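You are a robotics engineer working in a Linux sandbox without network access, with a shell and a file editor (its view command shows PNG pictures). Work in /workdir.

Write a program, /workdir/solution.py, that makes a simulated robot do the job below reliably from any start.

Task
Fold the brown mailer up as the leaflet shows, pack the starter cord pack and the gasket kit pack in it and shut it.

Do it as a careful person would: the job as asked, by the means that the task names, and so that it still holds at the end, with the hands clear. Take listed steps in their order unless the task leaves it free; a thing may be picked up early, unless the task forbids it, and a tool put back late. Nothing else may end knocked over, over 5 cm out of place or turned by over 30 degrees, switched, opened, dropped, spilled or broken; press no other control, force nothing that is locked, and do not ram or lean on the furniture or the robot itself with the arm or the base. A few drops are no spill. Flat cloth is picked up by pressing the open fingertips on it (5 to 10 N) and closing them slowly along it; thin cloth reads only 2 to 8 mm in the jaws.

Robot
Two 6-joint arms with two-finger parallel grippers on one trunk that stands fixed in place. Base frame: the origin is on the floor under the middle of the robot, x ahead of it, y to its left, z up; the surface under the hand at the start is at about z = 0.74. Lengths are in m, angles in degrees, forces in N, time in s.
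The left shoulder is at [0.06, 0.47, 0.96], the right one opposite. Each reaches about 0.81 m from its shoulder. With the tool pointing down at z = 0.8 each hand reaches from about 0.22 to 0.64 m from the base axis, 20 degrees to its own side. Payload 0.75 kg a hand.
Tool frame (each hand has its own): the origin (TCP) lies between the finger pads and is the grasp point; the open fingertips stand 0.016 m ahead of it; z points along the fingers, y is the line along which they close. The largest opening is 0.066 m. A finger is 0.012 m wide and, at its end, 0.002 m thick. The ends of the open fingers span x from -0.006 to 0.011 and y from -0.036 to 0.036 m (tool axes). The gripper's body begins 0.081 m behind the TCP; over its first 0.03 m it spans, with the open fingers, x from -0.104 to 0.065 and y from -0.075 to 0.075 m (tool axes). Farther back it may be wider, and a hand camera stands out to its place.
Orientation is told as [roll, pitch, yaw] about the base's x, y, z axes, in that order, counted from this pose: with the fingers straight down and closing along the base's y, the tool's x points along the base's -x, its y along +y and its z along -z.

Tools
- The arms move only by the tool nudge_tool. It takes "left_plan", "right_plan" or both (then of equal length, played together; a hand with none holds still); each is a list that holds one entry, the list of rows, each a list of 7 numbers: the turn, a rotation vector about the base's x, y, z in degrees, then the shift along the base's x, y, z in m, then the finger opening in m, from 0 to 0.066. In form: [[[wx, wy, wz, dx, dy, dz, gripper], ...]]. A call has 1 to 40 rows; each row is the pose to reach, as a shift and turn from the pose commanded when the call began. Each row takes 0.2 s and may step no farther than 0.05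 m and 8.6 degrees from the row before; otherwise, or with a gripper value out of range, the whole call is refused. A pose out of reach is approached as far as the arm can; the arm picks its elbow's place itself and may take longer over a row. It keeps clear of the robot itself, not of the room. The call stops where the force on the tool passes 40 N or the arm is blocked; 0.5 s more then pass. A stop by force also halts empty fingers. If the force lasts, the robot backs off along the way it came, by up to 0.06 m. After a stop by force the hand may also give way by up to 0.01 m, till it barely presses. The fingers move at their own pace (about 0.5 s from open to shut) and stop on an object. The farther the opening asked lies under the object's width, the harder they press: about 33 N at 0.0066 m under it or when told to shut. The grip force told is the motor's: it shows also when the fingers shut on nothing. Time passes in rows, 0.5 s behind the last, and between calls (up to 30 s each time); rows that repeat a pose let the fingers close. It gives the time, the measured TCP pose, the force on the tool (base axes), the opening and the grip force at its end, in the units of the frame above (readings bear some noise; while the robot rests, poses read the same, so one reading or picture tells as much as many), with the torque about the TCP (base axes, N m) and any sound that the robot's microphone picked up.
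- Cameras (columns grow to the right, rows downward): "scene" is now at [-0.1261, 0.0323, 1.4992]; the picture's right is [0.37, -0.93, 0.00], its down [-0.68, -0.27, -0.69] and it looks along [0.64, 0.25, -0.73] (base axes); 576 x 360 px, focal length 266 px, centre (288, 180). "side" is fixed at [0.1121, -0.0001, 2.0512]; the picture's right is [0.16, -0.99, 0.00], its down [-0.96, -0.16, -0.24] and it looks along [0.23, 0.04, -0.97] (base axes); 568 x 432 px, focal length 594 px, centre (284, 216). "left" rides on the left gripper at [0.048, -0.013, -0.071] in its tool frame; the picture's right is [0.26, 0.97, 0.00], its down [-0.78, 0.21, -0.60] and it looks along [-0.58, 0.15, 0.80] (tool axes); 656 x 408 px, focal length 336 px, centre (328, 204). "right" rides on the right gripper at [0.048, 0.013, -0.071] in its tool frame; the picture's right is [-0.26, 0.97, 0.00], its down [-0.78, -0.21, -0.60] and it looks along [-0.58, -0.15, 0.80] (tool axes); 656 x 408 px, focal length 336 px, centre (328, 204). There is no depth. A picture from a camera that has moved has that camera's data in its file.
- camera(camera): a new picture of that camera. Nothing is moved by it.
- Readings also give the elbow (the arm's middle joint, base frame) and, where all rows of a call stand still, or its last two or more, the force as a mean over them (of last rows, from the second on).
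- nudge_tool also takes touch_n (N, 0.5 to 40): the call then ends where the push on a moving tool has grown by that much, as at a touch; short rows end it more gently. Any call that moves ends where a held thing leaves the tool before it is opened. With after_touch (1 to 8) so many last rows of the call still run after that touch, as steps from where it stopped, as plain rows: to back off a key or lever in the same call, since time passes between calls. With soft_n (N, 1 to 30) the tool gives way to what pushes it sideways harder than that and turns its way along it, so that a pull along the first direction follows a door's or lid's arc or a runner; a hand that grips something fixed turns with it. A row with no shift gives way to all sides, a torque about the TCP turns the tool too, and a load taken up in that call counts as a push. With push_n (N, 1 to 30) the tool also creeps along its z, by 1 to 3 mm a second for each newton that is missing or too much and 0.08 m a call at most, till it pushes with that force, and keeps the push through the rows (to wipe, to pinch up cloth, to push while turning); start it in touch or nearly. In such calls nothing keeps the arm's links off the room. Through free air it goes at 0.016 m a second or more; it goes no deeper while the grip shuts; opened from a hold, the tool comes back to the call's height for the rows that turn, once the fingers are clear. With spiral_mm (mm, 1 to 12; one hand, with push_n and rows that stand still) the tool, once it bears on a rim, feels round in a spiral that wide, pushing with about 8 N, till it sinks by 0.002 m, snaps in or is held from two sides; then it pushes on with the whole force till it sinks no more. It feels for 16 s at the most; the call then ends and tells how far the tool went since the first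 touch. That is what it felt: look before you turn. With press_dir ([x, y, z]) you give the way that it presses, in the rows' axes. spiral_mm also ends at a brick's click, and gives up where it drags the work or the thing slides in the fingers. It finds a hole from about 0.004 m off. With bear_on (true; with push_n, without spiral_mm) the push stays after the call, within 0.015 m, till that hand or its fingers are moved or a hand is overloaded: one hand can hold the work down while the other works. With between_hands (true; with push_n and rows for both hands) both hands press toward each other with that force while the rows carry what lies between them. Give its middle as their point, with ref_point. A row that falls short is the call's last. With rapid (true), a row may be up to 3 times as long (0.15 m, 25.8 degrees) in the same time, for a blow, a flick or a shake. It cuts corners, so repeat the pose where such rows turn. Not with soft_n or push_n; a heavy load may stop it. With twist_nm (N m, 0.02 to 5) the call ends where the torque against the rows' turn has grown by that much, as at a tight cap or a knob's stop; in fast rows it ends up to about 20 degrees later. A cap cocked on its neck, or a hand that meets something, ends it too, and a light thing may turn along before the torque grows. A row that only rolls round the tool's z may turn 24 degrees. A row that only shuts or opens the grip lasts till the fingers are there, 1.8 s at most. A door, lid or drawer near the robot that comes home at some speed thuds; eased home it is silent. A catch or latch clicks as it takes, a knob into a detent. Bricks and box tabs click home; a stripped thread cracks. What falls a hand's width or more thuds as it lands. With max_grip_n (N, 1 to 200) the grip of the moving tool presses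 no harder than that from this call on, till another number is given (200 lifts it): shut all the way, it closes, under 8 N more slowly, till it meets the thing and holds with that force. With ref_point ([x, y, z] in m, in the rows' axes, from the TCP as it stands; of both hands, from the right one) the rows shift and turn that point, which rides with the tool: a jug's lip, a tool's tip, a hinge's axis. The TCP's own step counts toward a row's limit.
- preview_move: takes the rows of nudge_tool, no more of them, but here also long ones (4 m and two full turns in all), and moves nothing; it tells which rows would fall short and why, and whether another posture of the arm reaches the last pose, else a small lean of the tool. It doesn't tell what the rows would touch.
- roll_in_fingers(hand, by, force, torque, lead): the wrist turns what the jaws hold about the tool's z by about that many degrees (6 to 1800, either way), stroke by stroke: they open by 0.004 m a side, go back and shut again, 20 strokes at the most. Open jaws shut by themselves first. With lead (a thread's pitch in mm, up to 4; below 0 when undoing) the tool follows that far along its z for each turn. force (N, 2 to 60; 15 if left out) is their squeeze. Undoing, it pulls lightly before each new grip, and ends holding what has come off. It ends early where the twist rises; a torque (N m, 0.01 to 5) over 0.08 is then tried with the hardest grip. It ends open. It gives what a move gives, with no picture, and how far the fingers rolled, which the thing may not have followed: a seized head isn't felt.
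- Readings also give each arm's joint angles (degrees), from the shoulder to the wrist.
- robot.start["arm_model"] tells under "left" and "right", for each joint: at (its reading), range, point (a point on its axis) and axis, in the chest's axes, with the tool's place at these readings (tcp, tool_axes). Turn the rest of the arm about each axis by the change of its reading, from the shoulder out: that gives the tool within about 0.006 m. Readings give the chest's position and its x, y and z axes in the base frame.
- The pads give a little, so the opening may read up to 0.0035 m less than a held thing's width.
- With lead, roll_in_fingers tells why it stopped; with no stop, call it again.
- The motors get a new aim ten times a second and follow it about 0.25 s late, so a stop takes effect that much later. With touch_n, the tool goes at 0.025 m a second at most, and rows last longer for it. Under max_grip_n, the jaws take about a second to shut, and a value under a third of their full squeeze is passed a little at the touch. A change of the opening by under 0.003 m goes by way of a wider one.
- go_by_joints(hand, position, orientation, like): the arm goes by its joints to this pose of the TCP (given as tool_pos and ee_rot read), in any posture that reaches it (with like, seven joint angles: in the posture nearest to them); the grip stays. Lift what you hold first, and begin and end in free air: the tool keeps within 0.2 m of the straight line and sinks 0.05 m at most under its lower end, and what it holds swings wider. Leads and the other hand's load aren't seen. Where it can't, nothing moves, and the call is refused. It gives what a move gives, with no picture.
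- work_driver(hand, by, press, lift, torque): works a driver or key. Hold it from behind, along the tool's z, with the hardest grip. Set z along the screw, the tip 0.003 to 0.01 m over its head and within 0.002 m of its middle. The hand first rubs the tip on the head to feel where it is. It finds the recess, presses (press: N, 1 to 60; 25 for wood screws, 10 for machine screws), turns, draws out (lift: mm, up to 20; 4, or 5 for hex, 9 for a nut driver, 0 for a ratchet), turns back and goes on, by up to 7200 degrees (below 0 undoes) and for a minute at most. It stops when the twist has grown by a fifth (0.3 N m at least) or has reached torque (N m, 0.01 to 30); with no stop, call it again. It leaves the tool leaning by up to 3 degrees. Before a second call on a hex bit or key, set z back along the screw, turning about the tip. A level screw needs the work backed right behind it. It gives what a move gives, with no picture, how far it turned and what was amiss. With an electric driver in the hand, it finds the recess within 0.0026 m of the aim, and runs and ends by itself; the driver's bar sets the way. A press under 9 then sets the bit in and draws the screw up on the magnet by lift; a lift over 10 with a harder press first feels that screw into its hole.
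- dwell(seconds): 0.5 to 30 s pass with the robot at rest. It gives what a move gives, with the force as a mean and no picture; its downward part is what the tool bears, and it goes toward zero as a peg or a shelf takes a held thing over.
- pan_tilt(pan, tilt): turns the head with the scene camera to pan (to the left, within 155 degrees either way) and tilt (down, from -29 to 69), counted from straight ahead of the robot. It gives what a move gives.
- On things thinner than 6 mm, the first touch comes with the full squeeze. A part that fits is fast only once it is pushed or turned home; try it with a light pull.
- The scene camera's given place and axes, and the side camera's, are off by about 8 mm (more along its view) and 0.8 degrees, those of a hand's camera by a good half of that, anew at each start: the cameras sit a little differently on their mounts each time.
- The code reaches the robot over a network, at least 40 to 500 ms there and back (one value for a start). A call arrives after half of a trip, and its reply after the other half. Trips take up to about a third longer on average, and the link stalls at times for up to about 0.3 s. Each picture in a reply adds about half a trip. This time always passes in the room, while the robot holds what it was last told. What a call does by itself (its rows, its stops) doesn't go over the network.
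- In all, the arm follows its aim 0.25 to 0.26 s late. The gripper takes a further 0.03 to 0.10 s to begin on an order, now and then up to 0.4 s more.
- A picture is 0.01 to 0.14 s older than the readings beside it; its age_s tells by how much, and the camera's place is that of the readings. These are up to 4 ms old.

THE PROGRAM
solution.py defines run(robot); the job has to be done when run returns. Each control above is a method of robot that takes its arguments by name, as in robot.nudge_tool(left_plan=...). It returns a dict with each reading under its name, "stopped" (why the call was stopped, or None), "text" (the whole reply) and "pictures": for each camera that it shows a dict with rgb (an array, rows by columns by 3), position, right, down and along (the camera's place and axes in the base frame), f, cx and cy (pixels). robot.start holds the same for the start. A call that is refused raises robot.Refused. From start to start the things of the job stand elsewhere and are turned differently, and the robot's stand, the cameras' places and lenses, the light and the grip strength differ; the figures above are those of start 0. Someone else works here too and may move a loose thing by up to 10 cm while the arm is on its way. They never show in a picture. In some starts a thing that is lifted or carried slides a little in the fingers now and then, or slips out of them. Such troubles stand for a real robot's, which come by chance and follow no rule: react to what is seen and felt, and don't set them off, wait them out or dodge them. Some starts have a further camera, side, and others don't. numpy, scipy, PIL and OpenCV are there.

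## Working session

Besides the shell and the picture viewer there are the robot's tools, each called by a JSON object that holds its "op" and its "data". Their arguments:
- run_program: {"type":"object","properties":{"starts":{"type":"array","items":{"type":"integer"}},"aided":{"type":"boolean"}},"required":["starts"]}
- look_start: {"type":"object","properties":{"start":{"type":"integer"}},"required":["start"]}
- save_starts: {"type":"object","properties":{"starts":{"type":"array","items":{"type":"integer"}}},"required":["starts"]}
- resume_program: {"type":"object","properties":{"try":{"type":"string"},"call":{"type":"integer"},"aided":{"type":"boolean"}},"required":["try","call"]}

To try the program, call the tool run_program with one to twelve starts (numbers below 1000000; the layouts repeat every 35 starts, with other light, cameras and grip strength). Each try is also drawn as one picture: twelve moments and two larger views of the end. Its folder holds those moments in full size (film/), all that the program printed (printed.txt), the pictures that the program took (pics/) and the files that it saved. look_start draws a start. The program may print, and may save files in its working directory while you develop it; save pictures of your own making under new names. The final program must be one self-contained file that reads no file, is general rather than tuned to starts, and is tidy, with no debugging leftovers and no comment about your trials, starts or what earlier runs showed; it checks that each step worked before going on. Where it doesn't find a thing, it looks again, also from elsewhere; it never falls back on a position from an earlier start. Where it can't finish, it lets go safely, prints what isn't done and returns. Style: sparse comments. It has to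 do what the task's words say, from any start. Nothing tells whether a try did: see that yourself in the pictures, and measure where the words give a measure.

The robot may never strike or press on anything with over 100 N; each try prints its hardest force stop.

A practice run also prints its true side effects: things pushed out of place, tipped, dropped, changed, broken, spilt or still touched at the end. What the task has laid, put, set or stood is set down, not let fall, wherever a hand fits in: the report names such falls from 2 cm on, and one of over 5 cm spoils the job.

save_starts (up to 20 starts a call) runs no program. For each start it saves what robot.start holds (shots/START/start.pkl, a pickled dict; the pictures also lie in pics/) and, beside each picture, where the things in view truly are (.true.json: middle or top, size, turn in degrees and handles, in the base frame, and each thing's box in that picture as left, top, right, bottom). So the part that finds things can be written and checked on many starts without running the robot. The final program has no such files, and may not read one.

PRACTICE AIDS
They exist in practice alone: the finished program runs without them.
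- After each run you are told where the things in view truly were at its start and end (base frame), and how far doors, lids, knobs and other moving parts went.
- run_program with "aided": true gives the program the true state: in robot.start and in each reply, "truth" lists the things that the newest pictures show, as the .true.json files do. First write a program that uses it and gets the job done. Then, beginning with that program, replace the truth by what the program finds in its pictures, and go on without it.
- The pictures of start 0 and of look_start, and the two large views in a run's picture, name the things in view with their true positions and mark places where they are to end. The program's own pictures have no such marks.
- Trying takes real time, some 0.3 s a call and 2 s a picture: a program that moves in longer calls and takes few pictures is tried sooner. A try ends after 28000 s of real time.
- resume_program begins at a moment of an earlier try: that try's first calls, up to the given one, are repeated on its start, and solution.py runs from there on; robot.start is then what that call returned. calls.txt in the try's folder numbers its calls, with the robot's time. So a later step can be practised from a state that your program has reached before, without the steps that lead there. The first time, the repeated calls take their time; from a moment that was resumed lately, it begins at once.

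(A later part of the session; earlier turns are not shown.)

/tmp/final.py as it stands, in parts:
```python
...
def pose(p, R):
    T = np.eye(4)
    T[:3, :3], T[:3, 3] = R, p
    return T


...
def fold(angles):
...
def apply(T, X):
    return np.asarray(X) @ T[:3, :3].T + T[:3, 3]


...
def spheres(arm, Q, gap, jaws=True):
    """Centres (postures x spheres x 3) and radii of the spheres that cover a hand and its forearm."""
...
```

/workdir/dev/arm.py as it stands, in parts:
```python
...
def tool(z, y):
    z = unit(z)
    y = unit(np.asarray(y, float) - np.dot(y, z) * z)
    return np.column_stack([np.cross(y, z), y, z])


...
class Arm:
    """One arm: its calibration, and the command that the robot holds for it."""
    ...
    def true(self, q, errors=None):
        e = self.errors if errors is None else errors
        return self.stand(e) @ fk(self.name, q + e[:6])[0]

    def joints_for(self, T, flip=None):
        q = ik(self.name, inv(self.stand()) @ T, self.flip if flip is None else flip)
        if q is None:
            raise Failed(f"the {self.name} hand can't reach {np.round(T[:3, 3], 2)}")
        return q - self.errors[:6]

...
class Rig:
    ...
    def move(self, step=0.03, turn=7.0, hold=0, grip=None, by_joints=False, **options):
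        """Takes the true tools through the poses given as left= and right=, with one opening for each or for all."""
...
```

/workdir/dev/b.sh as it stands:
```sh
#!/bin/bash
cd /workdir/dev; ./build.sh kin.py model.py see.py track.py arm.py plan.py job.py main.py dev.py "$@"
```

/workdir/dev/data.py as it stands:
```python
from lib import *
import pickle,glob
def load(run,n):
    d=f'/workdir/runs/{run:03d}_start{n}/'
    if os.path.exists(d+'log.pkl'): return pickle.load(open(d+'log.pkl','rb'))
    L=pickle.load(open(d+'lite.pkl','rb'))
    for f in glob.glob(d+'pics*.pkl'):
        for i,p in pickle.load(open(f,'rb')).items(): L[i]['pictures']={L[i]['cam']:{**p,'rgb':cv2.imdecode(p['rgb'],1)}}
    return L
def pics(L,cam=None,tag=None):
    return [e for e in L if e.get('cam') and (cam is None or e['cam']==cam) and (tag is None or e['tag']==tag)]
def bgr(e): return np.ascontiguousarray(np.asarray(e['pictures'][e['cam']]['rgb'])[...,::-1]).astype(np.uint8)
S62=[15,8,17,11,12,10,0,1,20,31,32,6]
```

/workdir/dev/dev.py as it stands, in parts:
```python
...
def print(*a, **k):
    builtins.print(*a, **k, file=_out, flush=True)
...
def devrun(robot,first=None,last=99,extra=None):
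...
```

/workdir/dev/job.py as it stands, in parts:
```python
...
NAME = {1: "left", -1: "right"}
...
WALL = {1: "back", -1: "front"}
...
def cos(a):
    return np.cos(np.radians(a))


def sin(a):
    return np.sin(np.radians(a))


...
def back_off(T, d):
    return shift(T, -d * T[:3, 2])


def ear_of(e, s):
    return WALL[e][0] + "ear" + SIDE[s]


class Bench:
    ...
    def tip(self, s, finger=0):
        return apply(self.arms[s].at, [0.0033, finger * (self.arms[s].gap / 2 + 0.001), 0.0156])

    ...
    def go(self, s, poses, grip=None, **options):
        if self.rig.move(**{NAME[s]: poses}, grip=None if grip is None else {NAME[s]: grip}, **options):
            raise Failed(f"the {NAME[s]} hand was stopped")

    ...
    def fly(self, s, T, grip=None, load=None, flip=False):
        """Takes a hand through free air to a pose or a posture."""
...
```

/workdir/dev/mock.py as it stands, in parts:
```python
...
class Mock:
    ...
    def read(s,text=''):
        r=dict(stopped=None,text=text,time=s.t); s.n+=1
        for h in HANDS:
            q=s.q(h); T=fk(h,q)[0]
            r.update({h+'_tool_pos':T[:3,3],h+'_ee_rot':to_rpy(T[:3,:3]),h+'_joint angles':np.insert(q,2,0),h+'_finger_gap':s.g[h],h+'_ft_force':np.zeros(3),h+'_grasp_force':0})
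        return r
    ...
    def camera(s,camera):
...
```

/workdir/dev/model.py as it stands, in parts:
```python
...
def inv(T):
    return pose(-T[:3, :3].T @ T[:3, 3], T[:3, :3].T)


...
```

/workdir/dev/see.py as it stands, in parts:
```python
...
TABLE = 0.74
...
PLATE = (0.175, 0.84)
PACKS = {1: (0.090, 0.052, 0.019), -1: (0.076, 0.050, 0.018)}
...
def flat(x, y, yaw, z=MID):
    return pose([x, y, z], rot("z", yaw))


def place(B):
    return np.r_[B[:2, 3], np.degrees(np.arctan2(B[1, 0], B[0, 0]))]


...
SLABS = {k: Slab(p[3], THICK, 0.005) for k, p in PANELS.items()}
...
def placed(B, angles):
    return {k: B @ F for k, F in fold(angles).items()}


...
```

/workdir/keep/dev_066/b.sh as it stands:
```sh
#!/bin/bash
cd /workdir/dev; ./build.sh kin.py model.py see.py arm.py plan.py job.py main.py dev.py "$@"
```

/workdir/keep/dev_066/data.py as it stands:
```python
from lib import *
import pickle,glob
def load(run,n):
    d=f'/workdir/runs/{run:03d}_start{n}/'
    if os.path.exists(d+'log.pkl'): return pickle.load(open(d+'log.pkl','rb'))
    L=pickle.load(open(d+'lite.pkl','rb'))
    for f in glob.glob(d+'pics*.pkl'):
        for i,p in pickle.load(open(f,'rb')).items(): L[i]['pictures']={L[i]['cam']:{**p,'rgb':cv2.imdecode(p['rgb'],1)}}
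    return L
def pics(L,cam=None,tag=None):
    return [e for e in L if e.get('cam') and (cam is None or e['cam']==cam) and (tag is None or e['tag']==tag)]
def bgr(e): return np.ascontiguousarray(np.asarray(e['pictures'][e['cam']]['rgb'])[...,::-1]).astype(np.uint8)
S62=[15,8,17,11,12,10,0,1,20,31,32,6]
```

{"op": "resume_program", "data": {"try": "068_start3518", "call": 153, "aided": true}}

```text
start 3518: the program ran to its end; ended at 309 s after 22 calls; force stops 0; side effects: mailer right front ear is still touched; mailer left front ear is still touched; picture: runs/069_start3518/film.png
truly, at the start (base frame, m): brown mailer middle [0.258, -0.01, 0.741], turned -64.0 degrees; starter cord pack middle [0.411, 0.305, 0.749], turned 67.0 degrees; brown mailer inside top [0.261, -0.009, 0.743], turned -64.0 degrees; gasket kit pack middle [0.482, -0.265, 0.749], turned 4.0 degrees; brown mailer right outer wall middle [0.312, -0.123, 0.741], turned to -0.0 degrees (shut 90.0, open 0.0); brown mailer right wall top middle [0.328, -0.154, 0.741], turned to 0.0 degrees (shut 90.0, open 0.0); brown mailer right back ear middle [0.386, -0.076, 0.741], turned to 0.0 degrees (shut 90.0, open 0.0); brown mailer right inner wall middle [0.343, -0.185, 0.741], turned to 0.0 degrees (shut 90.0, open 0.0); brown mailer left back ear middle [0.285, 0.131, 0.741], turned to 0.0 degrees (shut 90.0, open 0.0); brown mailer left lid wing middle [0.369, 0.161, 0.741], turned to 0.0 degrees (shut 90.0, open 0.0); brown mailer right front ear middle [0.23, -0.152, 0.741], turned to -0.0 degrees (shut 90.0, open 0.0); brown mailer back wall middle [0.337, 0.028, 0.741], turned to -0.0 degrees (shut 90.0, open 0.0); brown mailer left outer wall middle [0.203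, 0.102, 0.741], turned to -0.0 degrees (shut 90.0, open 0.0); brown mailer lid middle [0.414, 0.066, 0.741], turned to -0.0 degrees (shut 90.0, open 0.0); brown mailer right lid wing middle [0.461, -0.028, 0.741], turned to 0.0 degrees (shut 90.0, open 0.0); brown mailer left wall top middle [0.188, 0.133, 0.741], turned to 0.0 degrees (shut 90.0, open 0.0)
truly, at the end (base frame, m): brown mailer middle [0.32, 0.03, 0.746], turned -49.0 degrees; starter cord pack middle [0.41, 0.401, 0.749], turned 0.0 degrees; brown mailer inside top [0.323, 0.033, 0.748], turned -49.0 degrees; gasket kit pack middle [0.522, -0.295, 0.749], turned 180.0 degrees; brown mailer right front ear middle [0.337, -0.103, 0.777], turned to 21.2 degrees (shut 90.0, open 0.0); brown mailer right outer wall middle [0.402, -0.063, 0.753], turned to 0.0 degrees (shut 90.0, open 0.0); brown mailer right wall top middle [0.425, -0.089, 0.755], turned to 0.0 degrees (shut 90.0, open 0.0); brown mailer right inner wall middle [0.448, -0.115, 0.757], turned to -0.0 degrees (shut 90.0, open 0.0); brown mailer front wall middle [0.258, -0.023, 0.765], turned to 36.6 degrees (shut 90.0, open 0.0); brown mailer right back ear middle [0.461, 0.002, 0.753], turned to 0.1 degrees (shut 90.0, open 0.0); brown mailer back wall middle [0.386, 0.089, 0.746], turned to 0.1 degrees (shut 90.0, open 0.0); brown mailer left front ear middle [0.183, 0.064, 0.758], turned to -0.1 degrees (shut 90.0, open 0.0); brown mailer right lid wing middle [0.521, 0.067, 0.752], turned to 0.1 degrees (shut 90.0, open 0.0); brown mailer left outer wall middle [0.237, 0.124, 0.742], turned to 3.4 degrees (shut 90.0, open 0.0); brown mailer lid middle [0.451, 0.146, 0.747], turned to 0.0 degrees (shut 90.0, open 0.0); brown mailer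 left back ear middle [0.309, 0.174, 0.742], turned to 2.8 degrees (shut 90.0, open 0.0)
truly, parts that move: brown mailer right outer wall turns from 90 (shut) to 0 (open) degrees: -0 at the start, -0 to 0.1 on the way, 0 at the end; brown mailer right wall top turns from 90 (shut) to 0 (open) degrees: 0 at the start, 0 to 0 on the way, 0 at the end; brown mailer right back ear turns from 90 (shut) to 0 (open) degrees: 0 at the start, 0 to 0.1 on the way, 0.1 at the end; brown mailer right inner wall turns from 90 (shut) to 0 (open) degrees: 0 at the start, 0 to 0 on the way, -0 at the end; brown mailer left back ear turns from 90 (shut) to 0 (open) degrees: 0 at the start, 0 to 2.8 on the way, 2.8 at the end; brown mailer left lid wing turns from 90 (shut) to 0 (open) degrees: 0 at the start, 0 to 0.1 on the way, 0.1 at the end; brown mailer right front ear turns from 90 (shut) to 0 (open) degrees: -0 at the start, -0 to 52.1 on the way, 21.2 at the end; brown mailer back wall turns from 90 (shut) to 0 (open) degrees: -0 at the start, -0 to 1.1 on the way, 0.1 at the end
```

```bash
cd /workdir/runs/069_start3518; cat out.txt | cut -c1-220; ls pics film
```

```text
resumed 068_start3518 153 289.0 292.0
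#156 t=8 q6lag=0.4 tq=[ 0.36 -0.13  0.  ] gap=1.4 r tip (-85,-107,25) push (0,1,-1) F7 g1 box(-4,6,1) fearR=46 front=8 
#157 t=16 q6lag=1.1 tq=[ 0.41 -0.21 -0.07] gap=1.5 r tip (-82,-109,28) push (1,1,-2) F6 g2 box(-5,5,2) fearR=43 front=16 
#158 t=24 q6lag=0.4 tq=[ 0.07 -0.31 -0.15] gap=1.5 r tip (-78,-110,32) push (1,2,-3) F12 g2 box(-4,6,2) t1 fearR=39 front=22 
#161 t=32 q6lag=1.0 tq=[ 0.09 -0.52 -0.27] gap=1.5 r tip (-75,-110,32) push (-1,-0,0) F10 g2 box(-5,6,2) fearL=-2 fearR=36 front=30 
#162 t=40 q6lag=2.0 tq=[ 0.28 -0.67 -0.16] gap=3.2 r tip (-73,-111,33) push (0,-0,0) F12 g3 box(-4,7,3) fearR=34 front=32 
#163 t=48 q6lag=1.7 tq=[ 0.38 -0.7  -0.16] gap=5.0 r tip (-69,-110,34) push (-1,-1,-0) F13 g5 box(-3,8,4) t1  
#166 t=56 q6lag=2.4 tq=[ 0.54 -0.84 -0.1 ] gap=6.6 r tip (-66,-111,35) push (-0,-1,-1) F13 g7 box(-1,10,5) t1 fearR=30 
#167 t=64 q6lag=4.2 tq=[ 0.83 -0.94  0.15] gap=8.6 r tip (-64,-111,36) push (0,-1,-1) F16 g9 box(0,10,5) t2 bearL=2 fearR=27 front=34 outerL=2 
#170 t=72 q6lag=6.0 tq=[ 1.12 -1.16  0.66] gap=10.8 r tip (-62,-112,37) push (1,-1,-2) F15 g11 box(1,11,6) t2 fearR=24 front=36 
#173 STOP stopped in row 2 (right hand): the arm was blocked; the commanded pose is now the measured one
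FAILED go:901 < ex:1704 < devrun:1687 Failed('the right hand was stopped')
film:
00_0s.png
01_24s.png
02_42s.png
03_66s.png
04_82s.png
05_99s.png
06_130s.png
07_163s.png
08_193s.png
09_231s.png
10_274s.png
11_309s.png

pics:
192_right.json
192_right.png
193_left.json
193_left.png
197_right.json
197_right.png
198_left.json
198_left.png
201_right.json
201_right.png
202_left.json
202_left.png
205_right.json
205_right.png
206_left.json
206_left.png
```

```bash
cd /workdir/runs/069_start3518/pics; python3 -c "
import cv2,numpy as np
a=[cv2.imread(f) for f in ['192_right.png','193_left.png','205_right.png','206_left.png']]
cv2.imwrite('/tmp/a.png',np.vstack([np.hstack(a[:2]),np.hstack(a[2:])]))"
```

```text
(no output)
```

View /tmp/a.png

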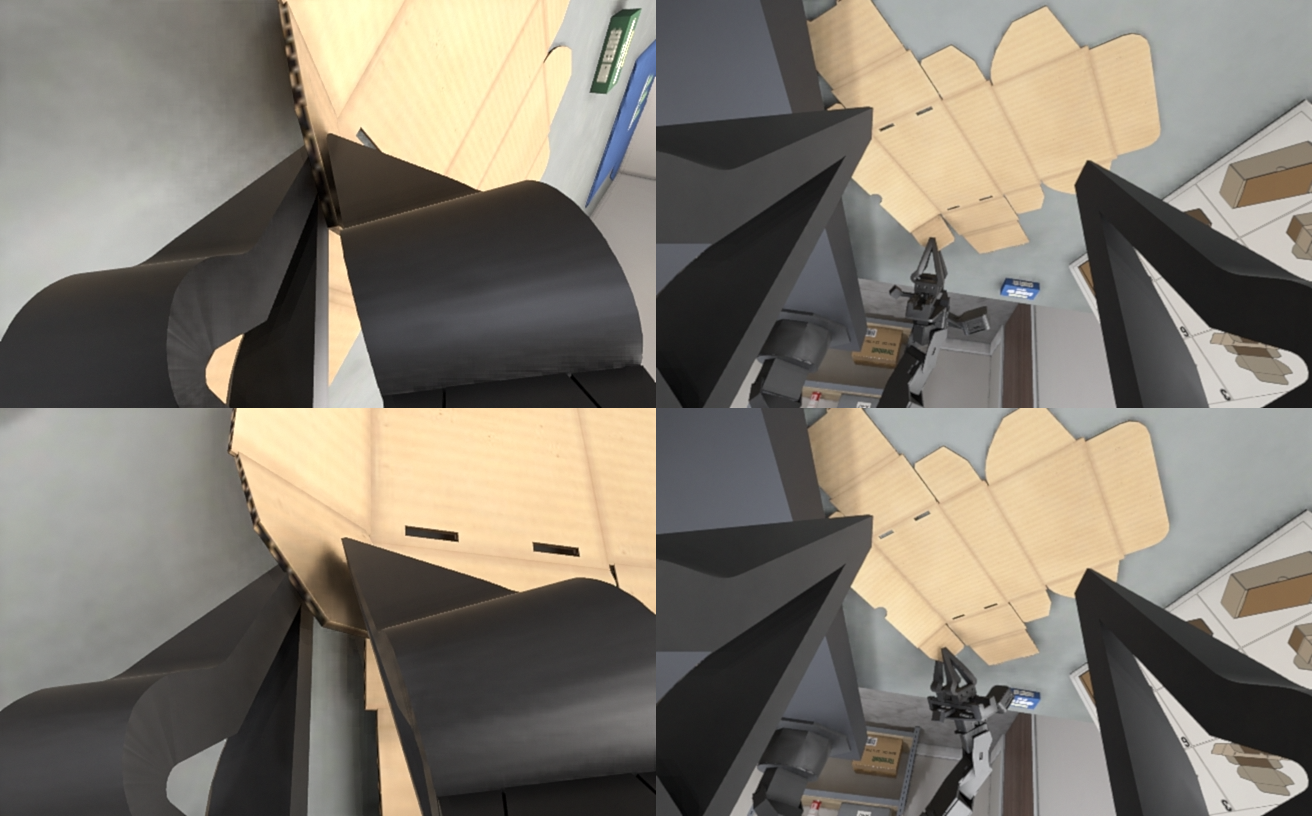

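```bash
cd /workdir/dev; cat > t77.py <<'E'
from data import *
import json
exec(open('job.py').read()); exec(open('main.py').read())
np.set_printoptions(suppress=True,linewidth=200)
f=sorted(glob.glob('/workdir/shots/*/pics/*scene.true.json'))
if not f: f=sorted(glob.glob('/workdir/shots/*/*scene*.true.json'))
names=set()
for g in f[:40]:
    T=json.load(open(g)); T=T if isinstance(T,list) else T.get('things',T)
    names|={t['name'] for t in T}
    for t in T:
        if 'leaflet' in t['name'] : print(g.split('/')[3],{k:v for k,v in t.items() if k not in('box',)})
print([n for n in names if 'mailer' not in n])
E
python3 t77.py | cut -c1-200 | tail -12; cat mock.py | head -70
```

```text
['gasket kit pack', 'starter cord pack']
import sys,os,time
os.makedirs('/tmp/mock',exist_ok=True); os.chdir('/tmp/mock')
exec(open('/workdir/solution.py').read())
class Mock:
    class Refused(Exception): pass
    def __init__(s,x,y,yaw):
        s.C={h:pose([.35,.18*SIGN[h],1.03],DOWN) for h in HANDS}; s.flip=dict.fromkeys(HANDS,False); s.g=dict.fromkeys(HANDS,.066); s.t=0; s.B=flat(x,y,yaw); s.job=None
        s.packs={1:flat(.45,.31,30,.7495),-1:flat(.45,-.26,70,.749)}; s.A={}; s.n=0; s.start=s.read()
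    def q(s,h):
        q=ik(h,s.C[h],s.flip[h]); return q+sag(q)
    def read(s,text=''):
        r=dict(stopped=None,text=text,time=s.t); s.n+=1
        for h in HANDS:
            q=s.q(h); T=fk(h,q)[0]
            r.update({h+'_tool_pos':T[:3,3],h+'_ee_rot':to_rpy(T[:3,:3]),h+'_joint angles':np.insert(q,2,0),h+'_finger_gap':s.g[h],h+'_ft_force':np.zeros(3),h+'_grasp_force':0})
        return r
    def sync(s):
        j=s.job
        if j.B is not None and j.rig.robot.__dict__.get('T',{}).get('step',1)>0: s.B=j.B; s.A=dict(j.angles)
        s.packs.update({k:v for k,v in j.packs.items() if k!=getattr(s,"held",(0,0))[1]})
    def nudge_tool(s,left_plan=None,right_plan=None,**o):
        assert not(left_plan and right_plan) or len(left_plan[0])==len(right_plan[0])
        for h,p in zip(HANDS,(left_plan,right_plan)):
            if p:
                R=np.array([[0]*7]+p[0]); assert 1<len(R)<=41 and np.linalg.norm(np.diff(R[:,3:6],axis=0),axis=1).max()<=.05 and 0<=R[:,6].min() and R[:,6].max()<=.066
                r=Rot.from_rotvec(R[:,:3],degrees=True); assert np.degrees((r[1:]*r[:-1].inv()).magnitude()).max()<=8.6
                s.C[h]=pose(s.C[h][:3,3]+R[-1,3:6],r[-1].as_matrix()@s.C[h][:3,:3]); n=len(R)
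                low=s.C[h][2,3]<.93; s.g[h]=max(R[-1,6],.002*low)
                for k,P in list(s.packs.items()):
                    if np.linalg.norm(P[:3,3]-s.C[h][:3,3])<.048 and R[-1,6]==0 and k==SIGN[h]: s.held=(h,k)
                if getattr(s,'held',(0,))[0]==h:
                    k=s.held[1]; s.packs[k]=fk(h,s.q(h))[0]@inv(GRASP); s.g[h]=max(s.g[h],PACKS[k][1]-.002)
                    if R[-1,6]>.05: del s.held
        s.t+=.5+.2*n; return s.read('heard: click, click' if o.get('max_grip_n')==8 else '')
    def go_by_joints(s,hand,position,orientation,like): s.C[hand]=pose(position,from_rpy(orientation)); s.flip[hand]=like[5]<0; s.t+=2; return s.read()
    def dwell(s,seconds): s.t+=seconds; return s.read()
    def pan_tilt(s,pan,tilt): return s.read()
    def camera(s,camera):
        s.sync(); s.n+=1
        if camera=='scene': P=pose([-.13,0,1.49],rot('y',34)@np.array([[0,0,1],[-1,0,0],[0,-1,0.]])); H,W,f=360,576,266
        else: P=fk(camera,s.q(camera))[0]@MOUNT[camera]; H,W,f=408,656,336
        pic=dict(rgb=np.full((H,W,3),150,np.uint8),position=P[:3,3],right=P[:3,0],down=P[:3,1],along=P[:3,2],f=f,cx=W/2,cy=H/2)
        v=View(pic,np.ones(3,np.float32)); polys=[(apply(F,SLABS[k].corners),np.array((225,185,135))*(.75+.25*abs(F[2,2]))) for k,F in placed(s.B,s.A).items()]
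        polys.sort(key=lambda p:-np.linalg.norm(p[0].mean(0)-P[:3,3])-(p[0][:,2].max()<.745))
        polys+=[(apply(F,SLABS[k].corners),(40,120,50) if k>0 else (50,80,170)) for k,F in s.packs.items() if s.A.get('lid',0)<30]
        if camera!='scene': polys+=[(apply(P@inv(MOUNT[camera]),(np.vstack([FINGER,FINGER[[0,4]]+[0,0,-.02]])+[0,s.g[camera]/2,0])*[1,k,1]),(40,40,40)) for k in (1,-1)]
        for X,c in polys:
            m=np.zeros((H,W),np.uint8); v.paint(m,X); pic['rgb'][m>0]=c
        tr=[dict(name='brown mailer',centre=s.B[:3,3],yaw=place(s.B)[2]-90,tilt=0)]+[dict(name=m,centre=s.packs[k][:3,3],yaw=place(s.packs[k])[2],tilt=0) for k,m in ((1,'starter cord pack'),(-1,'gasket kit pack'))]
        tr+=[dict(name='brown mailer '+n,now=s.A.get(k,0)) for n,k in globals().get('SHORT',{}).items()]
        return dict(text='',pictures={camera:pic},truth=tr)
m=Mock(.33,.04,float(sys.argv[1]) if sys.argv[1:] else 10)
_i=Bench.__init__
def _j(self,rig): _i(self,rig); m.job=self
Bench.__init__=_j
t0=time.time(); run(m); sys.stdout.write(f'mock {m.n} calls {m.t:.0f} s sim, {time.time()-t0:.0f} s real\n')
```

View /workdir/runs/069_start3518/film/11_309s.png

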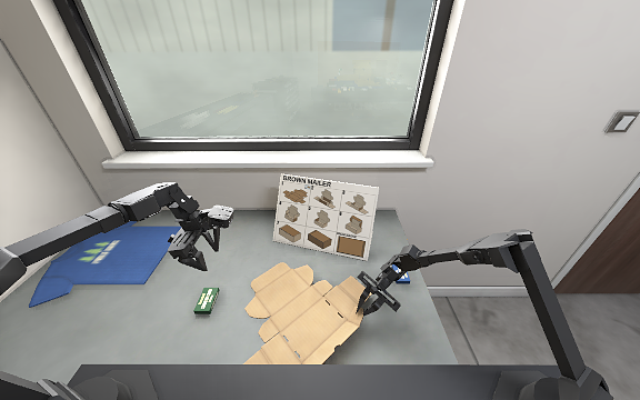

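```bash
cd /workdir/dev; cat > t77.py <<'E'
from data import *
exec(open('job.py').read()); exec(open('main.py').read())
np.set_printoptions(suppress=True,linewidth=200)
arms={s:Arm(NAME[s]) for s in NAME}
def handle(e,s,B,t,bend=None):
    wall,ear=WALL[e],ear_of(e,s)
    R = tool([-e * sin(38), -s * cos(38), 0], [0, 0, e * s])
    bend = np.interp(t, [0, 30, 60, 90, 120, 150], [50, 38, 22, 0, -18, -27]) if bend is None else bend
    return B @ fold({wall: t, ear: bend})[ear] @ pose(np.array([96 * e, 129 * s, 0]) / 1000, R)
packs={1:flat(.41,.4,0,.7495),-1:flat(.525,-.295,0,.749)}
def pd(C,r):
    o=[]
    for s,P in packs.items():
        Y=np.abs(apply(inv(P),C))-np.array(PACKS[s])/2; o.append((np.linalg.norm(np.maximum(Y,0),axis=1)-r).min())
    return min(o)
for X,Y,yaw in [(.335,.02,35),(.345,.02,38),(.35,.01,42),(.353,.02,42),(.355,.01,45),(.358,.02,45),(.36,.02,50)]:
  for m in (1,-1):
    B=flat(X,Y*m,yaw*m); out=[]
    P=np.vstack([apply(F,SLABS[k].corners) for k,F in placed(B,{}).items()]); R=np.vstack([apply(F,SLABS[k].rim) for k,F in placed(B,{}).items()])
    near=min(apply(F,SLABS[k].corners)[:,0].min() for k,F in placed(B,{'front':26}).items() if k[0]=='f')
    for e in (-1,1):
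        s=e*m; arm=arms[s]; goal=np.array([X,Y*m,yaw*m]) if e<0 else np.array([.4,-.01*m,9*m]); st=place(B); pl=[];pk=[];Q=[];lf=[]
        for t in range(0,153,8):
            H=handle(e,s,flat(*(st+(goal-st)*np.clip((t-20)/120,0,1))),t); q=arm.joints_for(H); C,r=spheres(arm,q,.002); C=C[0]; Q.append(q)
            pl.append((np.hypot(np.maximum(C[:,0]-PLATE[0],0),np.maximum(C[:,2]-PLATE[1],0))-r).min()); pk.append(pd(C,r)); lf.append((C[:,0]+r).max())
        Q=np.array(Q); out.append(f'plate {min(pl)*1000:.0f} pack {min(pk)*1000:.0f} xmax {max(lf)*1000:.0f} q3max {Q[:,2].max():.0f} q4max {Q[:,3].max():.0f} q5 {Q[:,4].min():.0f} q6 {Q[:,5].min():.0f}..{Q[:,5].max():.0f} dq {np.abs(np.diff(Q,axis=0)).max():.0f}')
    print(X,Y,yaw*m,f'near {near*1000:.0f} far {P[:,0].max()*1000:.0f} pack {pd(R,0)*1000:.0f} |',' | '.join(out))
E
python3 t77.py
```

```text
0.335 0.02 35 near 174 far 604 pack 101 | plate 65 pack 39 xmax 580 q3max 133 q4max 137 q5 35 q6 -113..129 dq 23 | plate 45 pack 79 xmax 460 q3max 131 q4max 162 q5 27 q6 -72..159 dq 20
0.335 0.02 -35 near 174 far 604 pack 32 | plate 65 pack 113 xmax 580 q3max 133 q4max 137 q5 35 q6 -113..129 dq 23 | plate 45 pack 56 xmax 460 q3max 131 q4max 162 q5 27 q6 -72..159 dq 20
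0.345 0.02 38 near 181 far 608 pack 94 | plate 87 pack 30 xmax 601 q3max 129 q4max 127 q5 37 q6 -108..131 dq 22 | plate 44 pack 79 xmax 460 q3max 131 q4max 162 q5 27 q6 -72..158 dq 20
0.345 0.02 -38 near 181 far 608 pack 23 | plate 87 pack 118 xmax 601 q3max 129 q4max 127 q5 37 q6 -108..131 dq 22 | plate 44 pack 56 xmax 460 q3max 131 q4max 162 q5 27 q6 -72..158 dq 20
0.35 0.01 42 near 183 far 605 pack 85 | plate 108 pack 21 xmax 618 q3max 126 q4max 115 q5 39 q6 -103..133 dq 21 | plate 36 pack 83 xmax 458 q3max 131 q4max 162 q5 26 q6 -72..156 dq 20
0.35 0.01 -42 near 183 far 605 pack 21 | plate 108 pack 107 xmax 618 q3max 126 q4max 115 q5 39 q6 -103..133 dq 21 | plate 36 pack 57 xmax 458 q3max 131 q4max 162 q5 26 q6 -72..156 dq 20
0.353 0.02 42 near 186 far 608 pack 94 | plate 111 pack 29 xmax 621 q3max 124 q4max 115 q5 39 q6 -102..137 dq 21 | plate 39 pack 80 xmax 459 q3max 132 q4max 162 q5 27 q6 -72..156 dq 20
0.353 0.02 -42 near 186 far 608 pack 11 | plate 111 pack 117 xmax 621 q3max 124 q4max 115 q5 39 q6 -102..137 dq 21 | plate 39 pack 57 xmax 459 q3max 132 q4max 162 q5 27 q6 -72..156 dq 20Traceback (most recent call last):
  File "/workdir/dev/t77.py", line 24, in <module>
    H=handle(e,s,flat(*(st+(goal-st)*np.clip((t-20)/120,0,1))),t); q=arm.joints_for(H); C,r=spheres(arm,q,.002); C=C[0]; Q.append(q)
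                                                                     ~~~~~~~~~~~~~~^^^
  File "<string>", line 60, in joints_for
lib.Failed: the right hand can't reach [ 0.42 -0.1   0.78]
```

```bash
cd /workdir/runs; awk '/roll the left/,0' 068_start3522/out.txt | cut -c1-150 | head -64; echo; awk '/roll the left/,/pack the starter/' 067_start3/out.txt | cut -c1-190 | head -40
```

```text
== #296 6 roll the left side t=668
#299 pushed l tip (1,223,-1) push (-1,-5,-2) F15 g66   
#300 lifted l tip (1,201,48) push (-1,-5,-3) F10 g66   
#304 OBS side:<lambda> (391,-2,-1) 0.85 outerL=-1 topL=1 innerL=13 
#307 through l tip (-12,65,109) push (1,-2,-1) F15 g0   
#308 through l tip (-12,192,92) push (0,-0,-0) F13 g0   
#313 OBS review:side (392,-1,-0) 0.86 outerL=43 topL=3 innerL=16 
#316 through l tip (-13,76,72) push (3,-4,-13) F12 g0   
#317 through l tip (-13,156,76) push (0,1,1) F13 g0   
#322 OBS review:side (392,-1,-0) 0.88 outerL=48 topL=24 innerL=19 
#325 through l tip (-12,54,98) push (0,-1,0) F12 g66   
#326 down l tip (-7,98,18) push (2,-4,-8) F28 g27   
#327 squeezed l tip (-10,94,17) push (-0,0,0) F11 g8   
#329 pushed l tip (-8,94,11) push (2,-3,-7) F13 g9   
#330 squeezed l tip (-14,95,12) push (0,1,5) F13 g8   
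#332 pushed l tip (-9,95,8) push (1,-2,-5) F20 g9   
#333 squeezed l tip (-14,96,11) push (0,1,6) F11 g8   
#335 pushed l tip (-10,96,7) push (1,-2,-3) F20 g9   
#337 off l tip (-34,108,93) push (1,-0,1) F14 g35   
#342 OBS review:until (390,0,2) 0.82 outerL=90 topL=80 innerL=100 
#344 down l tip (-7,98,17) push (2,-4,-8) F33 g26   
#345 squeezed l tip (-10,93,16) push (-1,1,2) F9 g8   
#347 pushed l tip (-9,94,11) push (2,-3,-7) F13 g9   
#348 squeezed l tip (-14,95,12) push (0,1,5) F11 g8   
#350 pushed l tip (-8,94,9) push (1,-2,-5) F15 g9   
#351 squeezed l tip (-13,95,11) push (-0,1,6) F11 g8   
#353 pushed l tip (-11,95,8) push (3,-3,-6) F13 g9   
#355 off l tip (-31,106,96) push (-0,-0,-2) F6 g35   
#360 OBS review:until (388,1,4) 0.82 outerL=90 topL=80 innerL=100 
#362 down l tip (-7,98,17) push (2,-4,-8) F33 g26   
#363 squeezed l tip (-10,93,16) push (-0,1,1) F11 g9   
#365 pushed l tip (-8,93,9) push (0,-1,-4) F17 g9   
#366 squeezed l tip (-14,95,11) push (-0,1,6) F11 g8   
#368 pushed l tip (-10,95,8) push (2,-2,-5) F15 g9   
#369 squeezed l tip (-14,96,10) push (-0,1,7) F10 g9   
#371 pushed l tip (-10,95,8) push (2,-3,-5) F20 g9   
#373 off l tip (-32,109,93) push (0,-1,0) F6 g35   
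#378 OBS review:until (386,1,6) 0.83 outerL=90 topL=79 innerL=100 
#386 OBS confirm:slide (387,2,6) 0.86  
#388 gripped l tip (-59,40,38) push (1,-1,-1) F15 g2   
#391 slid l tip (-62,39,83) push (-1,1,4) F6 g30   
#397 OBS review:until (395,-2,0) 0.88  
#402 OBS confirm:hold (396,-1,0) 0.81  
#407 OBS hold_inside:side (395,-3,0) 0.83  
#409 down l tip (-8,99,12) push (1,-3,-3) F20 g26   
#410 squeezed l tip (-11,93,12) push (1,0,-0) F11 g8   
#412 pushed l tip (-8,93,6) push (2,-2,-7) F16 g9   
#413 squeezed l tip (-14,94,6) push (-1,2,6) F11 g9   
#415 pushed l tip (-10,93,4) push (2,-2,-6) F18 g9   
#416 squeezed l tip (-15,94,6) push (1,1,5) F9 g8   
#418 pushed l tip (-11,93,4) push (3,-2,-7) F17 g9   
#420 off l tip (-32,107,88) push (-0,1,1) F14 g35   
#425 OBS review:until (391,-4,2) 0.84 outerL=90 topL=79 innerL=101 
#427 down l tip (-8,98,17) push (2,-4,-8) F32 g26   
#428 squeezed l tip (-11,93,17) push (-0,1,1) F10 g9   
#430 pushed l tip (-9,93,10) push (2,-2,-6) F12 g9   
#431 squeezed l tip (-14,95,11) push (0,1,6) F11 g8   
#433 pushed l tip (-9,93,9) push (2,-2,-6) F13 g9   
#434 squeezed l tip (-14,95,11) push (-0,2,6) F9 g8   
#436 pushed l tip (-10,93,10) push (3,-3,-7) F14 g9   
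#438 off l tip (-33,107,95) push (1,-1,-1) F6 g35   
#443 OBS review:until (390,-5,4) 0.84 outerL=89 topL=78 innerL=101 
#445 down l tip (-7,99,18) push (2,-5,-8) F34 g26   
#446 squeezed l tip (-10,94,17) push (-1,1,1) F9 g8   

== #294 6 roll the left side t=627
#297 pushed l tip (-0,224,-0) push (-0,-6,-3) F18 g66 box(0,0,0)  
#298 lifted l tip (-1,198,48) push (-1,-2,-0) F8 g66 box(0,0,0) innerL=38 outerL=2 topL=14 
#302 OBS side:<lambda> (390,3,-1) 0.85 outerL=-0 topL=2 innerL=14 
#305 through l tip (-13,65,110) push (1,-2,-1) F12 g0 box(-0,-0,1) bearL=89 innerL=28 outerL=89 topL=10 
#306 through l tip (-12,192,91) push (-0,-0,1) F13 g0 box(-0,-0,1) innerL=16 outerL=42 topL=3 
#311 OBS review:side (390,2,-1) 0.89 outerL=42 topL=3 innerL=17 
#314 through l tip (-12,78,71) push (3,-5,-12) F9 g0 box(0,0,1) innerL=34 outerL=87 topL=57 
#315 through l tip (-13,157,76) push (-0,1,1) F13 g0 box(0,0,1) innerL=17 outerL=47 topL=28 
#320 OBS review:side (390,2,-1) 0.86 outerL=47 topL=26 innerL=20 
#323 through l tip (-12,52,96) push (1,-2,-1) F12 g66 box(0,0,1) innerL=20 outerL=90 topL=36 
#324 STOP stopped in row 19 (left hand): the held thing left the tool; the commanded pose is now the measured one
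#326 down l tip (-6,96,22) push (0,0,-0) F6 g26 box(2,-1,-0) innerL=63 topL=97 
#327 STOP stopped in row 3 (right hand): the force on the tool passed its limit at 40 N (the readings are from after the
#327 REFUSED go_by_joints it found no way there; nothing moved
#327 REFUSED go_by_joints it found no way there; nothing moved
#327 squeezed l tip (-5,92,23) push (0,0,0) F9 g9 box(2,-3,1) innerL=110 topL=70 
#327 REFUSED go_by_joints it found no way there; nothing moved
#328 REFUSED go_by_joints it found no way there; nothing moved
#329 pushed l tip (-6,92,17) push (0,-2,-7) F15 g9 box(1,-3,1) innerL=100 topL=81 clickclick
#332 off l tip (-33,108,97) push (-0,0,2) F11 g35 box(1,-3,1)  
#337 OBS review:until (391,-1,-1) 0.82 outerL=90 topL=80 innerL=100 
   pack 1 (422,431,-70) ERR(413,428,106)
== #337 7 roll the right side t=722
#346 OBS confirm:hold (392,-0,-1) 0.78  outerL 
#351 OBS hold_inside:side (391,0,-1) 0.82  
#354 pushed r tip (-1,-223,-1) push (-0,6,-2) F18 g66 box(0,1,1)  
#355 lifted r tip (-1,-198,50) push (-0,4,-4) F9 g66 box(0,2,1) innerR=42 topR=12 
#359 OBS side:<lambda> (391,2,-1) 0.82 outerR=-1 topR=2 innerR=14 
#362 through r tip (-12,-64,110) push (0,1,-1) F14 g0 box(0,0,0) innerR=30 outerR=90 topR=8 
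#363 through r tip (-12,-192,92) push (0,1,-1) F11 g0 box(0,0,0) innerR=18 outerR=42 topR=1 
#368 OBS review:side (391,3,-1) 0.81 outerR=40 topR=5 innerR=18 
#371 through r tip (-12,-77,72) push (2,5,-13) F13 g0 box(-1,-1,1) innerR=38 outerR=90 topR=47 
#372 through r tip (-12,-157,77) push (-0,-1,1) F12 g0 box(-1,-1,1) innerR=18 outerR=48 topR=26 
#377 OBS review:side (392,4,-1) 0.78 outerR=47 topR=25 innerR=21 
#380 through r tip (-11,-52,97) push (0,1,-1) F12 g66 box(-1,-2,1) innerR=22 outerR=90 topR=34 
#381 STOP stopped in row 19 (right hand): the held thing left the tool; the commanded pose is now the measured one
#381 REFUSED go_by_joints it found no way there; nothing moved
#381 REFUSED go_by_joints it found no way there; nothing moved
#381 down r tip (-3,-99,22) push (0,0,0) F4 g29 box(1,0,1) innerR=63 topR=96 
```

```bash
cd /workdir/dev; cat t75.py; python3 t75.py | cut -c1-220
```

```text
import pickle,glob,re,numpy as np
for d in sorted(glob.glob('/workdir/runs/06[67]_*')):
    L=pickle.load(open(d+'/lite.pkl','rb')); row=[]
    for l in open(d+'/out.txt'):
        m=re.match(r'#(\d+) (down|squeezed|pushed) (l|r) tip \((-?\d+),(-?\d+),(-?\d+)\)',l)
        if m and 85<abs(int(m[5]))<112 and int(m[6])<40:
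            e=L[int(m[1])-1]; h={'l':'left','r':'right'}[m[3]]; A={t['name'][13:]:t['now'] for t in e.get('truth') or [] if 'now' in t}
            g=lambda k:'%.0f'%A[h+k] if h+k in A else '?'
            row.append(('\n  ' if m[2]=='down' else '')+f"{m[2][0]}{m[6]}:{g(' wall top')}/{g(' inner wall')}"+'*'*e['text'].partition('heard:')[2].count('click')+(f" F{e[h+'_grasp_force']:.0f}" if m[2]=='squeezed' and len(row)<2 else ''))
    print(d[-11:],' '.join(row).replace('\n',' |'))
for d in sorted(glob.glob('/workdir/runs/068_*')):
    try: L=pickle.load(open(d+'/lite.pkl','rb'))
    except: continue
    row=[]
    for l in open(d+'/out.txt'):
        m=re.match(r'#(\d+) (down|squeezed|pushed) (l|r) tip \((-?\d+),(-?\d+),(-?\d+)\)',l)
        if m and 85<abs(int(m[5]))<112 and int(m[6])<40:
            e=L[int(m[1])-1]; h={'l':'left','r':'right'}[m[3]]
            row.append(('| ' if m[2]=='down' else '')+f"{m[2][0]}{m[6]}"+'*'*e['text'].partition('heard:')[2].count('click')+(f" F{e[h+'_grasp_force']:.0f}" if m[2]=='squeezed' and len(row)<2 else ''))
    print(d[-4:],' '.join(row[:16]))
/066_start1  |  d18:98/55 s22:70/110 F33 p12:81/100**  |  d23:89/74 s24:68/112 p17:80/101**
066_start10  |  d20:96/66 s20:69/111 F28 p15:80/101**  |  d23:97/62 s26:69/111 p20:80/100**
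066_start12  |  d23:98/62 s25:72/108 F20 p18:81/99**  |  d25:96/65 s27:69/111 p22:80/100**
066_start15  |  d21:98/63 s22:69/111 F33 p14:80/100**  |  d23:97/64 s25:67/113 p17:80/100**
066_start20  |  d26:98/64 s26:68/112 F33 p18:80/101**  |  d25:97/63 s26:68/112 p18:80/100**
066_start31  |  d19:96/66 s18:70/110 F31 p12:80/101 s13:80/101** p11:80/101  |  d25:97/64 s25:70/110 p18:80/101**
067_start13  |  d22:98/61 s25:72/108 F20 p24:73/107 s24:77/104 p24:77/103 s24:80/101** p23:80/101  |  d19:97/56 s23:70/110 p13:81/100**
067_start14  |  d23:97/62 s24:70/110 F27 p17:80/100**  |  d26:96/66 s26:68/112 p21:80/100**
/067_start3  |  d22:97/63 s23:70/110 F32 p17:81/100**  |  d22:96/63 s22:70/110 p16:80/100**
/067_start5  |  d24:97/59 s24:72/108 F18 p23:76/105 s23:78/102 p22:80/101 s24:80/100** p21:80/100  |  d21:90/72 s21:70/110 p13:78/102 s14:79/102** p13:79/101
/067_start7  |  d17:98/64 s19:72/109 F27 p11:81/99**  |  d21:97/64 s21:69/111 p14:80/100**
/067_start9  |  d23:98/62 s25:70/110 F33 p17:81/99**  |  d24:97/63 s26:69/111 p17:80/100**
3516 | d17 s17 F17 p14 s16** p13 | d19 s19 p13 s14 p12 s14 p12 | d17 s16 p11 s13
3518 
3519 | d22 s23 F23 p16 s17 p14 s15 p12 | d18 s17 p11 s12** p10 | d25 s26 p20 s20**
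3521 | d21 s21 F30 p14** | d24 s25 p19**
3522 | d18 s17 F24 p11 s12 p8 s11 p7 | d17 s16 p11 s12 p9 s11 p8 | d17 s16
3524 | d19 s19 F24 p13 s14** p11 | d24 s26 p16**
3525 | d23 s25 F29 p19** | d25 s26 p19**
3526 | d23 s23 F33 p16** | d25 s26 p19**
3527 | d23 s22 F30 p15 s16** p15 | d23 s23 p16**
3529 | d26 s27 F33 p20** | d23 s25 p18**
```

```bash
cd /workdir/runs; awk '/roll the right/,0' 068_start3522/out.txt | cut -c1-130 | head -62; cd ../dev; cat > t78.py <<'E'
import pickle,glob,re,numpy as np
for d in sorted(glob.glob('/workdir/runs/06[78]_*')):
    try: L=pickle.load(open(d+'/lite.pkl','rb'))
    except: continue
    row=[]
    for l in open(d+'/out.txt'):
        m=re.match(r'== #(\d+) [67] ',l)
        if m:
            J=pickle.loads(L[int(m[1])-1]['state'])[0]; A=J['angles']; S='L' if ' 6 ' in l else 'R'
            row.append(' '.join(f'{k}={A[k]:.0f}' for k in ('front','back','fear'+S,'bear'+S)))
    print(d[-9:],' | '.join(row))
E
python3 t78.py
```

```text
== #461 7 roll the right side t=1044
#469 OBS confirm:slide (390,-4,5) 0.86  
#471 gripped l tip (-59,39,37) push (0,-0,-0) F7 g2   
#474 slid l tip (-64,39,86) push (1,-0,1) F7 g30   
#480 OBS review:until (393,1,-0) 0.86  
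#485 OBS confirm:hold (393,1,-0) 0.83  outerL 
#490 OBS hold_inside:side (391,3,-0) 0.84  
#493 pushed r tip (1,-221,-1) push (-1,4,-1) F9 g66   
#494 lifted r tip (1,-194,48) push (-1,2,-1) F7 g66   
#498 OBS side:<lambda> (392,6,1) 0.81 outerR=-1 topR=1 innerR=13 
#501 through r tip (-12,-65,110) push (0,2,-1) F12 g0   
#502 through r tip (-13,-192,92) push (1,1,-1) F10 g0   
#507 OBS review:side (391,6,0) 0.84 outerR=43 topR=3 innerR=16 
#510 through r tip (-13,-78,72) push (3,6,-13) F11 g0   
#511 through r tip (-14,-158,77) push (1,1,-2) F12 g0   
#516 OBS review:side (392,7,0) 0.84 outerR=47 topR=26 innerR=19 
#519 through r tip (-11,-52,96) push (-1,-1,1) F11 g66   
#520 down r tip (-4,-98,19) push (0,4,-8) F34 g26   
#521 squeezed r tip (-10,-94,19) push (-0,0,0) F11 g8   
#523 pushed r tip (-7,-94,13) push (2,3,-8) F15 g9   
#524 squeezed r tip (-12,-96,14) push (-1,-1,5) F11 g8   
#526 pushed r tip (-9,-95,10) push (2,3,-6) F21 g9   
#527 squeezed r tip (-13,-97,12) push (-0,-1,6) F12 g8   
#529 pushed r tip (-9,-96,10) push (2,3,-5) F20 g9   
#531 off r tip (-32,-108,94) push (-1,-0,2) F11 g35   
#536 OBS review:until (388,6,-2) 0.79 outerR=50 topR=54 innerR=49 
#539 through r tip (-10,-45,51) push (0,1,-2) F9 g66   
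#540 STOP stopped in row 12 (right hand): the force on the tool passed its limit at 40 N (the readings are from after th
#540 REFUSED go_by_joints it found no way there; nothing moved
#541 down r tip (-1,-107,31) push (-0,0,0) F3 g57   
#542 squeezed r tip (-11,-115,32) push (1,-1,-2) F9 g57   
#544 pushed r tip (-9,-116,22) push (2,1,-5) F8 g56   
#545 squeezed r tip (-11,-116,31) push (0,-0,-0) F12 g55   
#547 pushed r tip (-9,-115,21) push (1,0,-4) F7 g56   
#548 squeezed r tip (-10,-117,29) push (-1,-1,2) F14 g55   
#550 pushed r tip (-11,-116,21) push (2,1,-4) F9 g56   
#552 off r tip (-30,-124,92) push (-7,-3,15) F20 g55   
#553 STOP stopped in row 8 (right hand): the held thing left the tool; the commanded pose is now the measured one
FAILED go:901 < fly:921 < rest:975 < review:960 < until:1493 < roll:1559 Failed('the right hand was stopped')
7_start13 front=87 back=86 fearL=88 bearL=91 | front=87 back=86 fearR=89 bearR=92
7_start14 front=87 back=86 fearL=88 bearL=90 | front=87 back=86 fearR=87 bearR=98
67_start3 front=87 back=86 fearL=90 bearL=91 | front=87 back=86 fearR=89 bearR=90
67_start5 front=87 back=86 fearL=89 bearL=90 | front=87 back=85 fearR=89 bearR=90
67_start7 front=87 back=86 fearL=89 bearL=91 | front=87 back=86 fearR=88 bearR=90
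67_start9 front=87 back=87 fearL=89 bearL=91 | front=87 back=86 fearR=89 bearR=92
start3516 front=86 back=85 fearL=89 bearL=98 | front=86 back=85 fearR=89 bearR=91
start3518 
start3519 front=87 back=86 fearL=90 bearL=91 | front=87 back=85 fearR=89 bearR=96
start3521 front=87 back=86 fearL=90 bearL=97 | front=87 back=86 fearR=88 bearR=90
start3522 front=87 back=85 fearL=90 bearL=92 | front=87 back=84 fearR=89 bearR=91
start3524 front=87 back=86 fearL=89 bearL=97 | front=87 back=86 fearR=89 bearR=90
start3525 front=87 back=86 fearL=89 bearL=91 | front=87 back=86 fearR=89 bearR=92
start3526 front=87 back=87 fearL=89 bearL=91 | front=87 back=87 fearR=88 bearR=90
start3527 front=87 back=86 fearL=91 bearL=98 | front=87 back=86 fearR=89 bearR=96
start3529 front=87 back=87 fearL=89 bearL=90 | front=87 back=86 fearR=88 bearR=96
```

```bash
cd /workdir/dev; cat > e35.py <<'E'
def ex(j):
    s=1; h,rig,T=NAME[s],j.rig,partial(j.astride_side,s); TT=j.rig.robot.T; TT['C']=np.eye(4)
    def st(tag): j.st(s,tag+' '+' '.join(f'{k}={TT["A"].get(k,0):.1f}' for k in ('front','back','lid','outerL','topL','innerL')),-s)
    z = (j.tip(s, -s)[2] - TABLE) * 1000
    st('start')
    def round_():
        rig.move(**{h: [T(-3, z, 0.022), T(0, z, 0.016), T(4, z), T(0, z)]}, grip={h: 0}, step=0.003, turn=1.5, hold=1, max_grip_n=200)
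        st("squeezed")
        rig.move(**{h: T(0, z - 1)}, grip={h: 0}, hold=5, max_grip_n=8)
        rig.move(**{h: T(0, z - 13)}, step=0.004, hold=5)
        st("pushed")
    round_()
    o=-s
    def W(t): return j.B@fold({**j.angles,'back':t})['lid']@pose(np.array([195,100*o,0])/1000,tool([-cos(60),-o*sin(60),0],[0,0,o]))
    j.fly(o,back_off(W(85),.06),.045)
    j.go(o,W(85),step=.015)
    st('astride')
    j.go(o,W(85),0,hold=3,max_grip_n=200)
    st('gripped')
    j.go(o,W(92),hold=3)
    st('upright')
    j.rig.robot.camera(camera='scene')
    round_(); round_()
def run(robot): devrun(robot,99,0,extra=ex)
E
echo "068_start3522 326" > resume.txt; ./b.sh e35.py
```

```text
(no output)
```

{"op": "resume_program", "data": {"try": "068_start3522", "call": 326, "aided": true}}

```text
start 3522: the program ran to its end; ended at 796 s after 18 calls; force stops 0; side effects: mailer right dust is still touched; mailer left side is still touched; mailer left inner is still touched; picture: runs/070_start3522/film.png
truly, at the start (base frame, m): brown mailer middle [0.376, -0.048, 0.741], turned -110.0 degrees; starter cord pack middle [0.449, 0.302, 0.749], turned 96.0 degrees; brown mailer inside top [0.38, -0.05, 0.743], turned -110.0 degrees; gasket kit pack middle [0.574, -0.337, 0.749], turned 15.0 degrees; brown mailer left front ear middle [0.335, 0.09, 0.741], turned to -0.0 degrees (shut 90.0, open 0.0); brown mailer left outer wall middle [0.42, 0.069, 0.741], turned to -0.0 degrees (shut 90.0, open 0.0); brown mailer left wall top middle [0.432, 0.102, 0.741], turned to 0.0 degrees (shut 90.0, open 0.0); brown mailer left inner wall middle [0.444, 0.134, 0.741], turned to 0.0 degrees (shut 90.0, open 0.0); brown mailer front wall middle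 [0.294, -0.018, 0.741], turned to 0.0 degrees (shut 90.0, open 0.0); brown mailer left back ear middle [0.497, 0.029, 0.741], turned to 0.0 degrees (shut 90.0, open 0.0); brown mailer back wall middle [0.459, -0.079, 0.741], turned to -0.0 degrees (shut 90.0, open 0.0); brown mailer right front ear middle [0.255, -0.126, 0.741], turned to -0.0 degrees (shut 90.0, open 0.0); brown mailer left lid wing middle [0.577, -0.01, 0.741], turned to 0.0 degrees (shut 90.0, open 0.0); brown mailer right outer wall middle [0.332, -0.165, 0.741], turned to -0.0 degrees (shut 90.0, open 0.0); brown mailer lid middle [0.54, -0.109, 0.741], turned to -0.0 degrees (shut 90.0, open 0.0); brown mailer right back ear middle [0.417, -0.186, 0.741], turned to 0.0 degrees (shut 90.0, open 0.0)
truly, at the end (base frame, m): brown mailer middle [0.39, -0.003, 0.742], turned -91.0 degrees; starter cord pack middle [0.45, 0.402, 0.749], turned 0.0 degrees; brown mailer inside top [0.394, -0.003, 0.744], turned -91.0 degrees; gasket kit pack middle [0.574, -0.337, 0.749], turned 15.0 degrees; brown mailer left outer wall middle [0.392, 0.091, 0.773], turned to 89.8 degrees (shut 90.0, open 0.0); brown mailer left inner wall middle [0.392, 0.084, 0.775], turned to 100.7 degrees (shut 90.0, open 0.0); brown mailer right lid wing middle [0.448, -0.108, 0.861], turned to -0.9 degrees (shut 90.0, open 0.0); brown mailer left front ear middle [0.358, 0.088, 0.774], turned to 89.5 degrees (shut 90.0, open 0.0); brown mailer left wall top middle [0.392, 0.088, 0.805], turned to 79.6 degrees (shut 90.0, open 0.0); brown mailer left back ear middle [0.425, 0.087, 0.773], turned to 89.5 degrees (shut 90.0, open 0.0); brown mailer front wall middle [0.331, -0.002, 0.773], turned to 85.3 degrees (shut 90.0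, open 0.0); brown mailer lid middle [0.449, -0.003, 0.86], turned to 3.3 degrees (shut 90.0, open 0.0); brown mailer right back ear middle [0.422, -0.093, 0.774], turned to 91.3 degrees (shut 90.0, open 0.0); brown mailer back wall middle [0.448, -0.004, 0.774], turned to 87.2 degrees (shut 90.0, open 0.0); brown mailer tuck flap middle [0.448, -0.002, 0.943], turned to -0.0 degrees (shut 90.0, open 0.0); brown mailer left lid wing middle [0.451, 0.102, 0.86], turned to 0.7 degrees (shut 90.0, open 0.0)
truly, parts that move: brown mailer left front ear turns from 90 (shut) to 0 (open) degrees: -0 at the start, -24 to 152.3 on the way, 89.5 at the end; brown mailer left outer wall turns from 90 (shut) to 0 (open) degrees: -0 at the start, -0 to 90.4 on the way, 89.8 at the end; brown mailer left wall top turns from 90 (shut) to 0 (open) degrees: 0 at the start, -1.1 to 87.9 on the way, 79.6 at the end; brown mailer left inner wall turns from 90 (shut) to 0 (open) degrees: 0 at the start, -0.4 to 109.9 on the way, 100.7 at the end; brown mailer front wall turns from 90 (shut) to 0 (open) degrees: 0 at the start, 0 to 144.1 on the way, 85.3 at the end; brown mailer left back ear turns from 90 (shut) to 0 (open) degrees: 0 at the start, -14.7 to 158.3 on the way, 89.5 at the end; brown mailer back wall turns from 90 (shut) to 0 (open) degrees: -0 at the start, -0 to 143.1 on the way, 87.2 at the end; brown mailer right front ear turns from 90 (shut) to 0 (open) degrees: -0 at the start, -16.9 to 148.2 on the way, 86.9 at the end
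```

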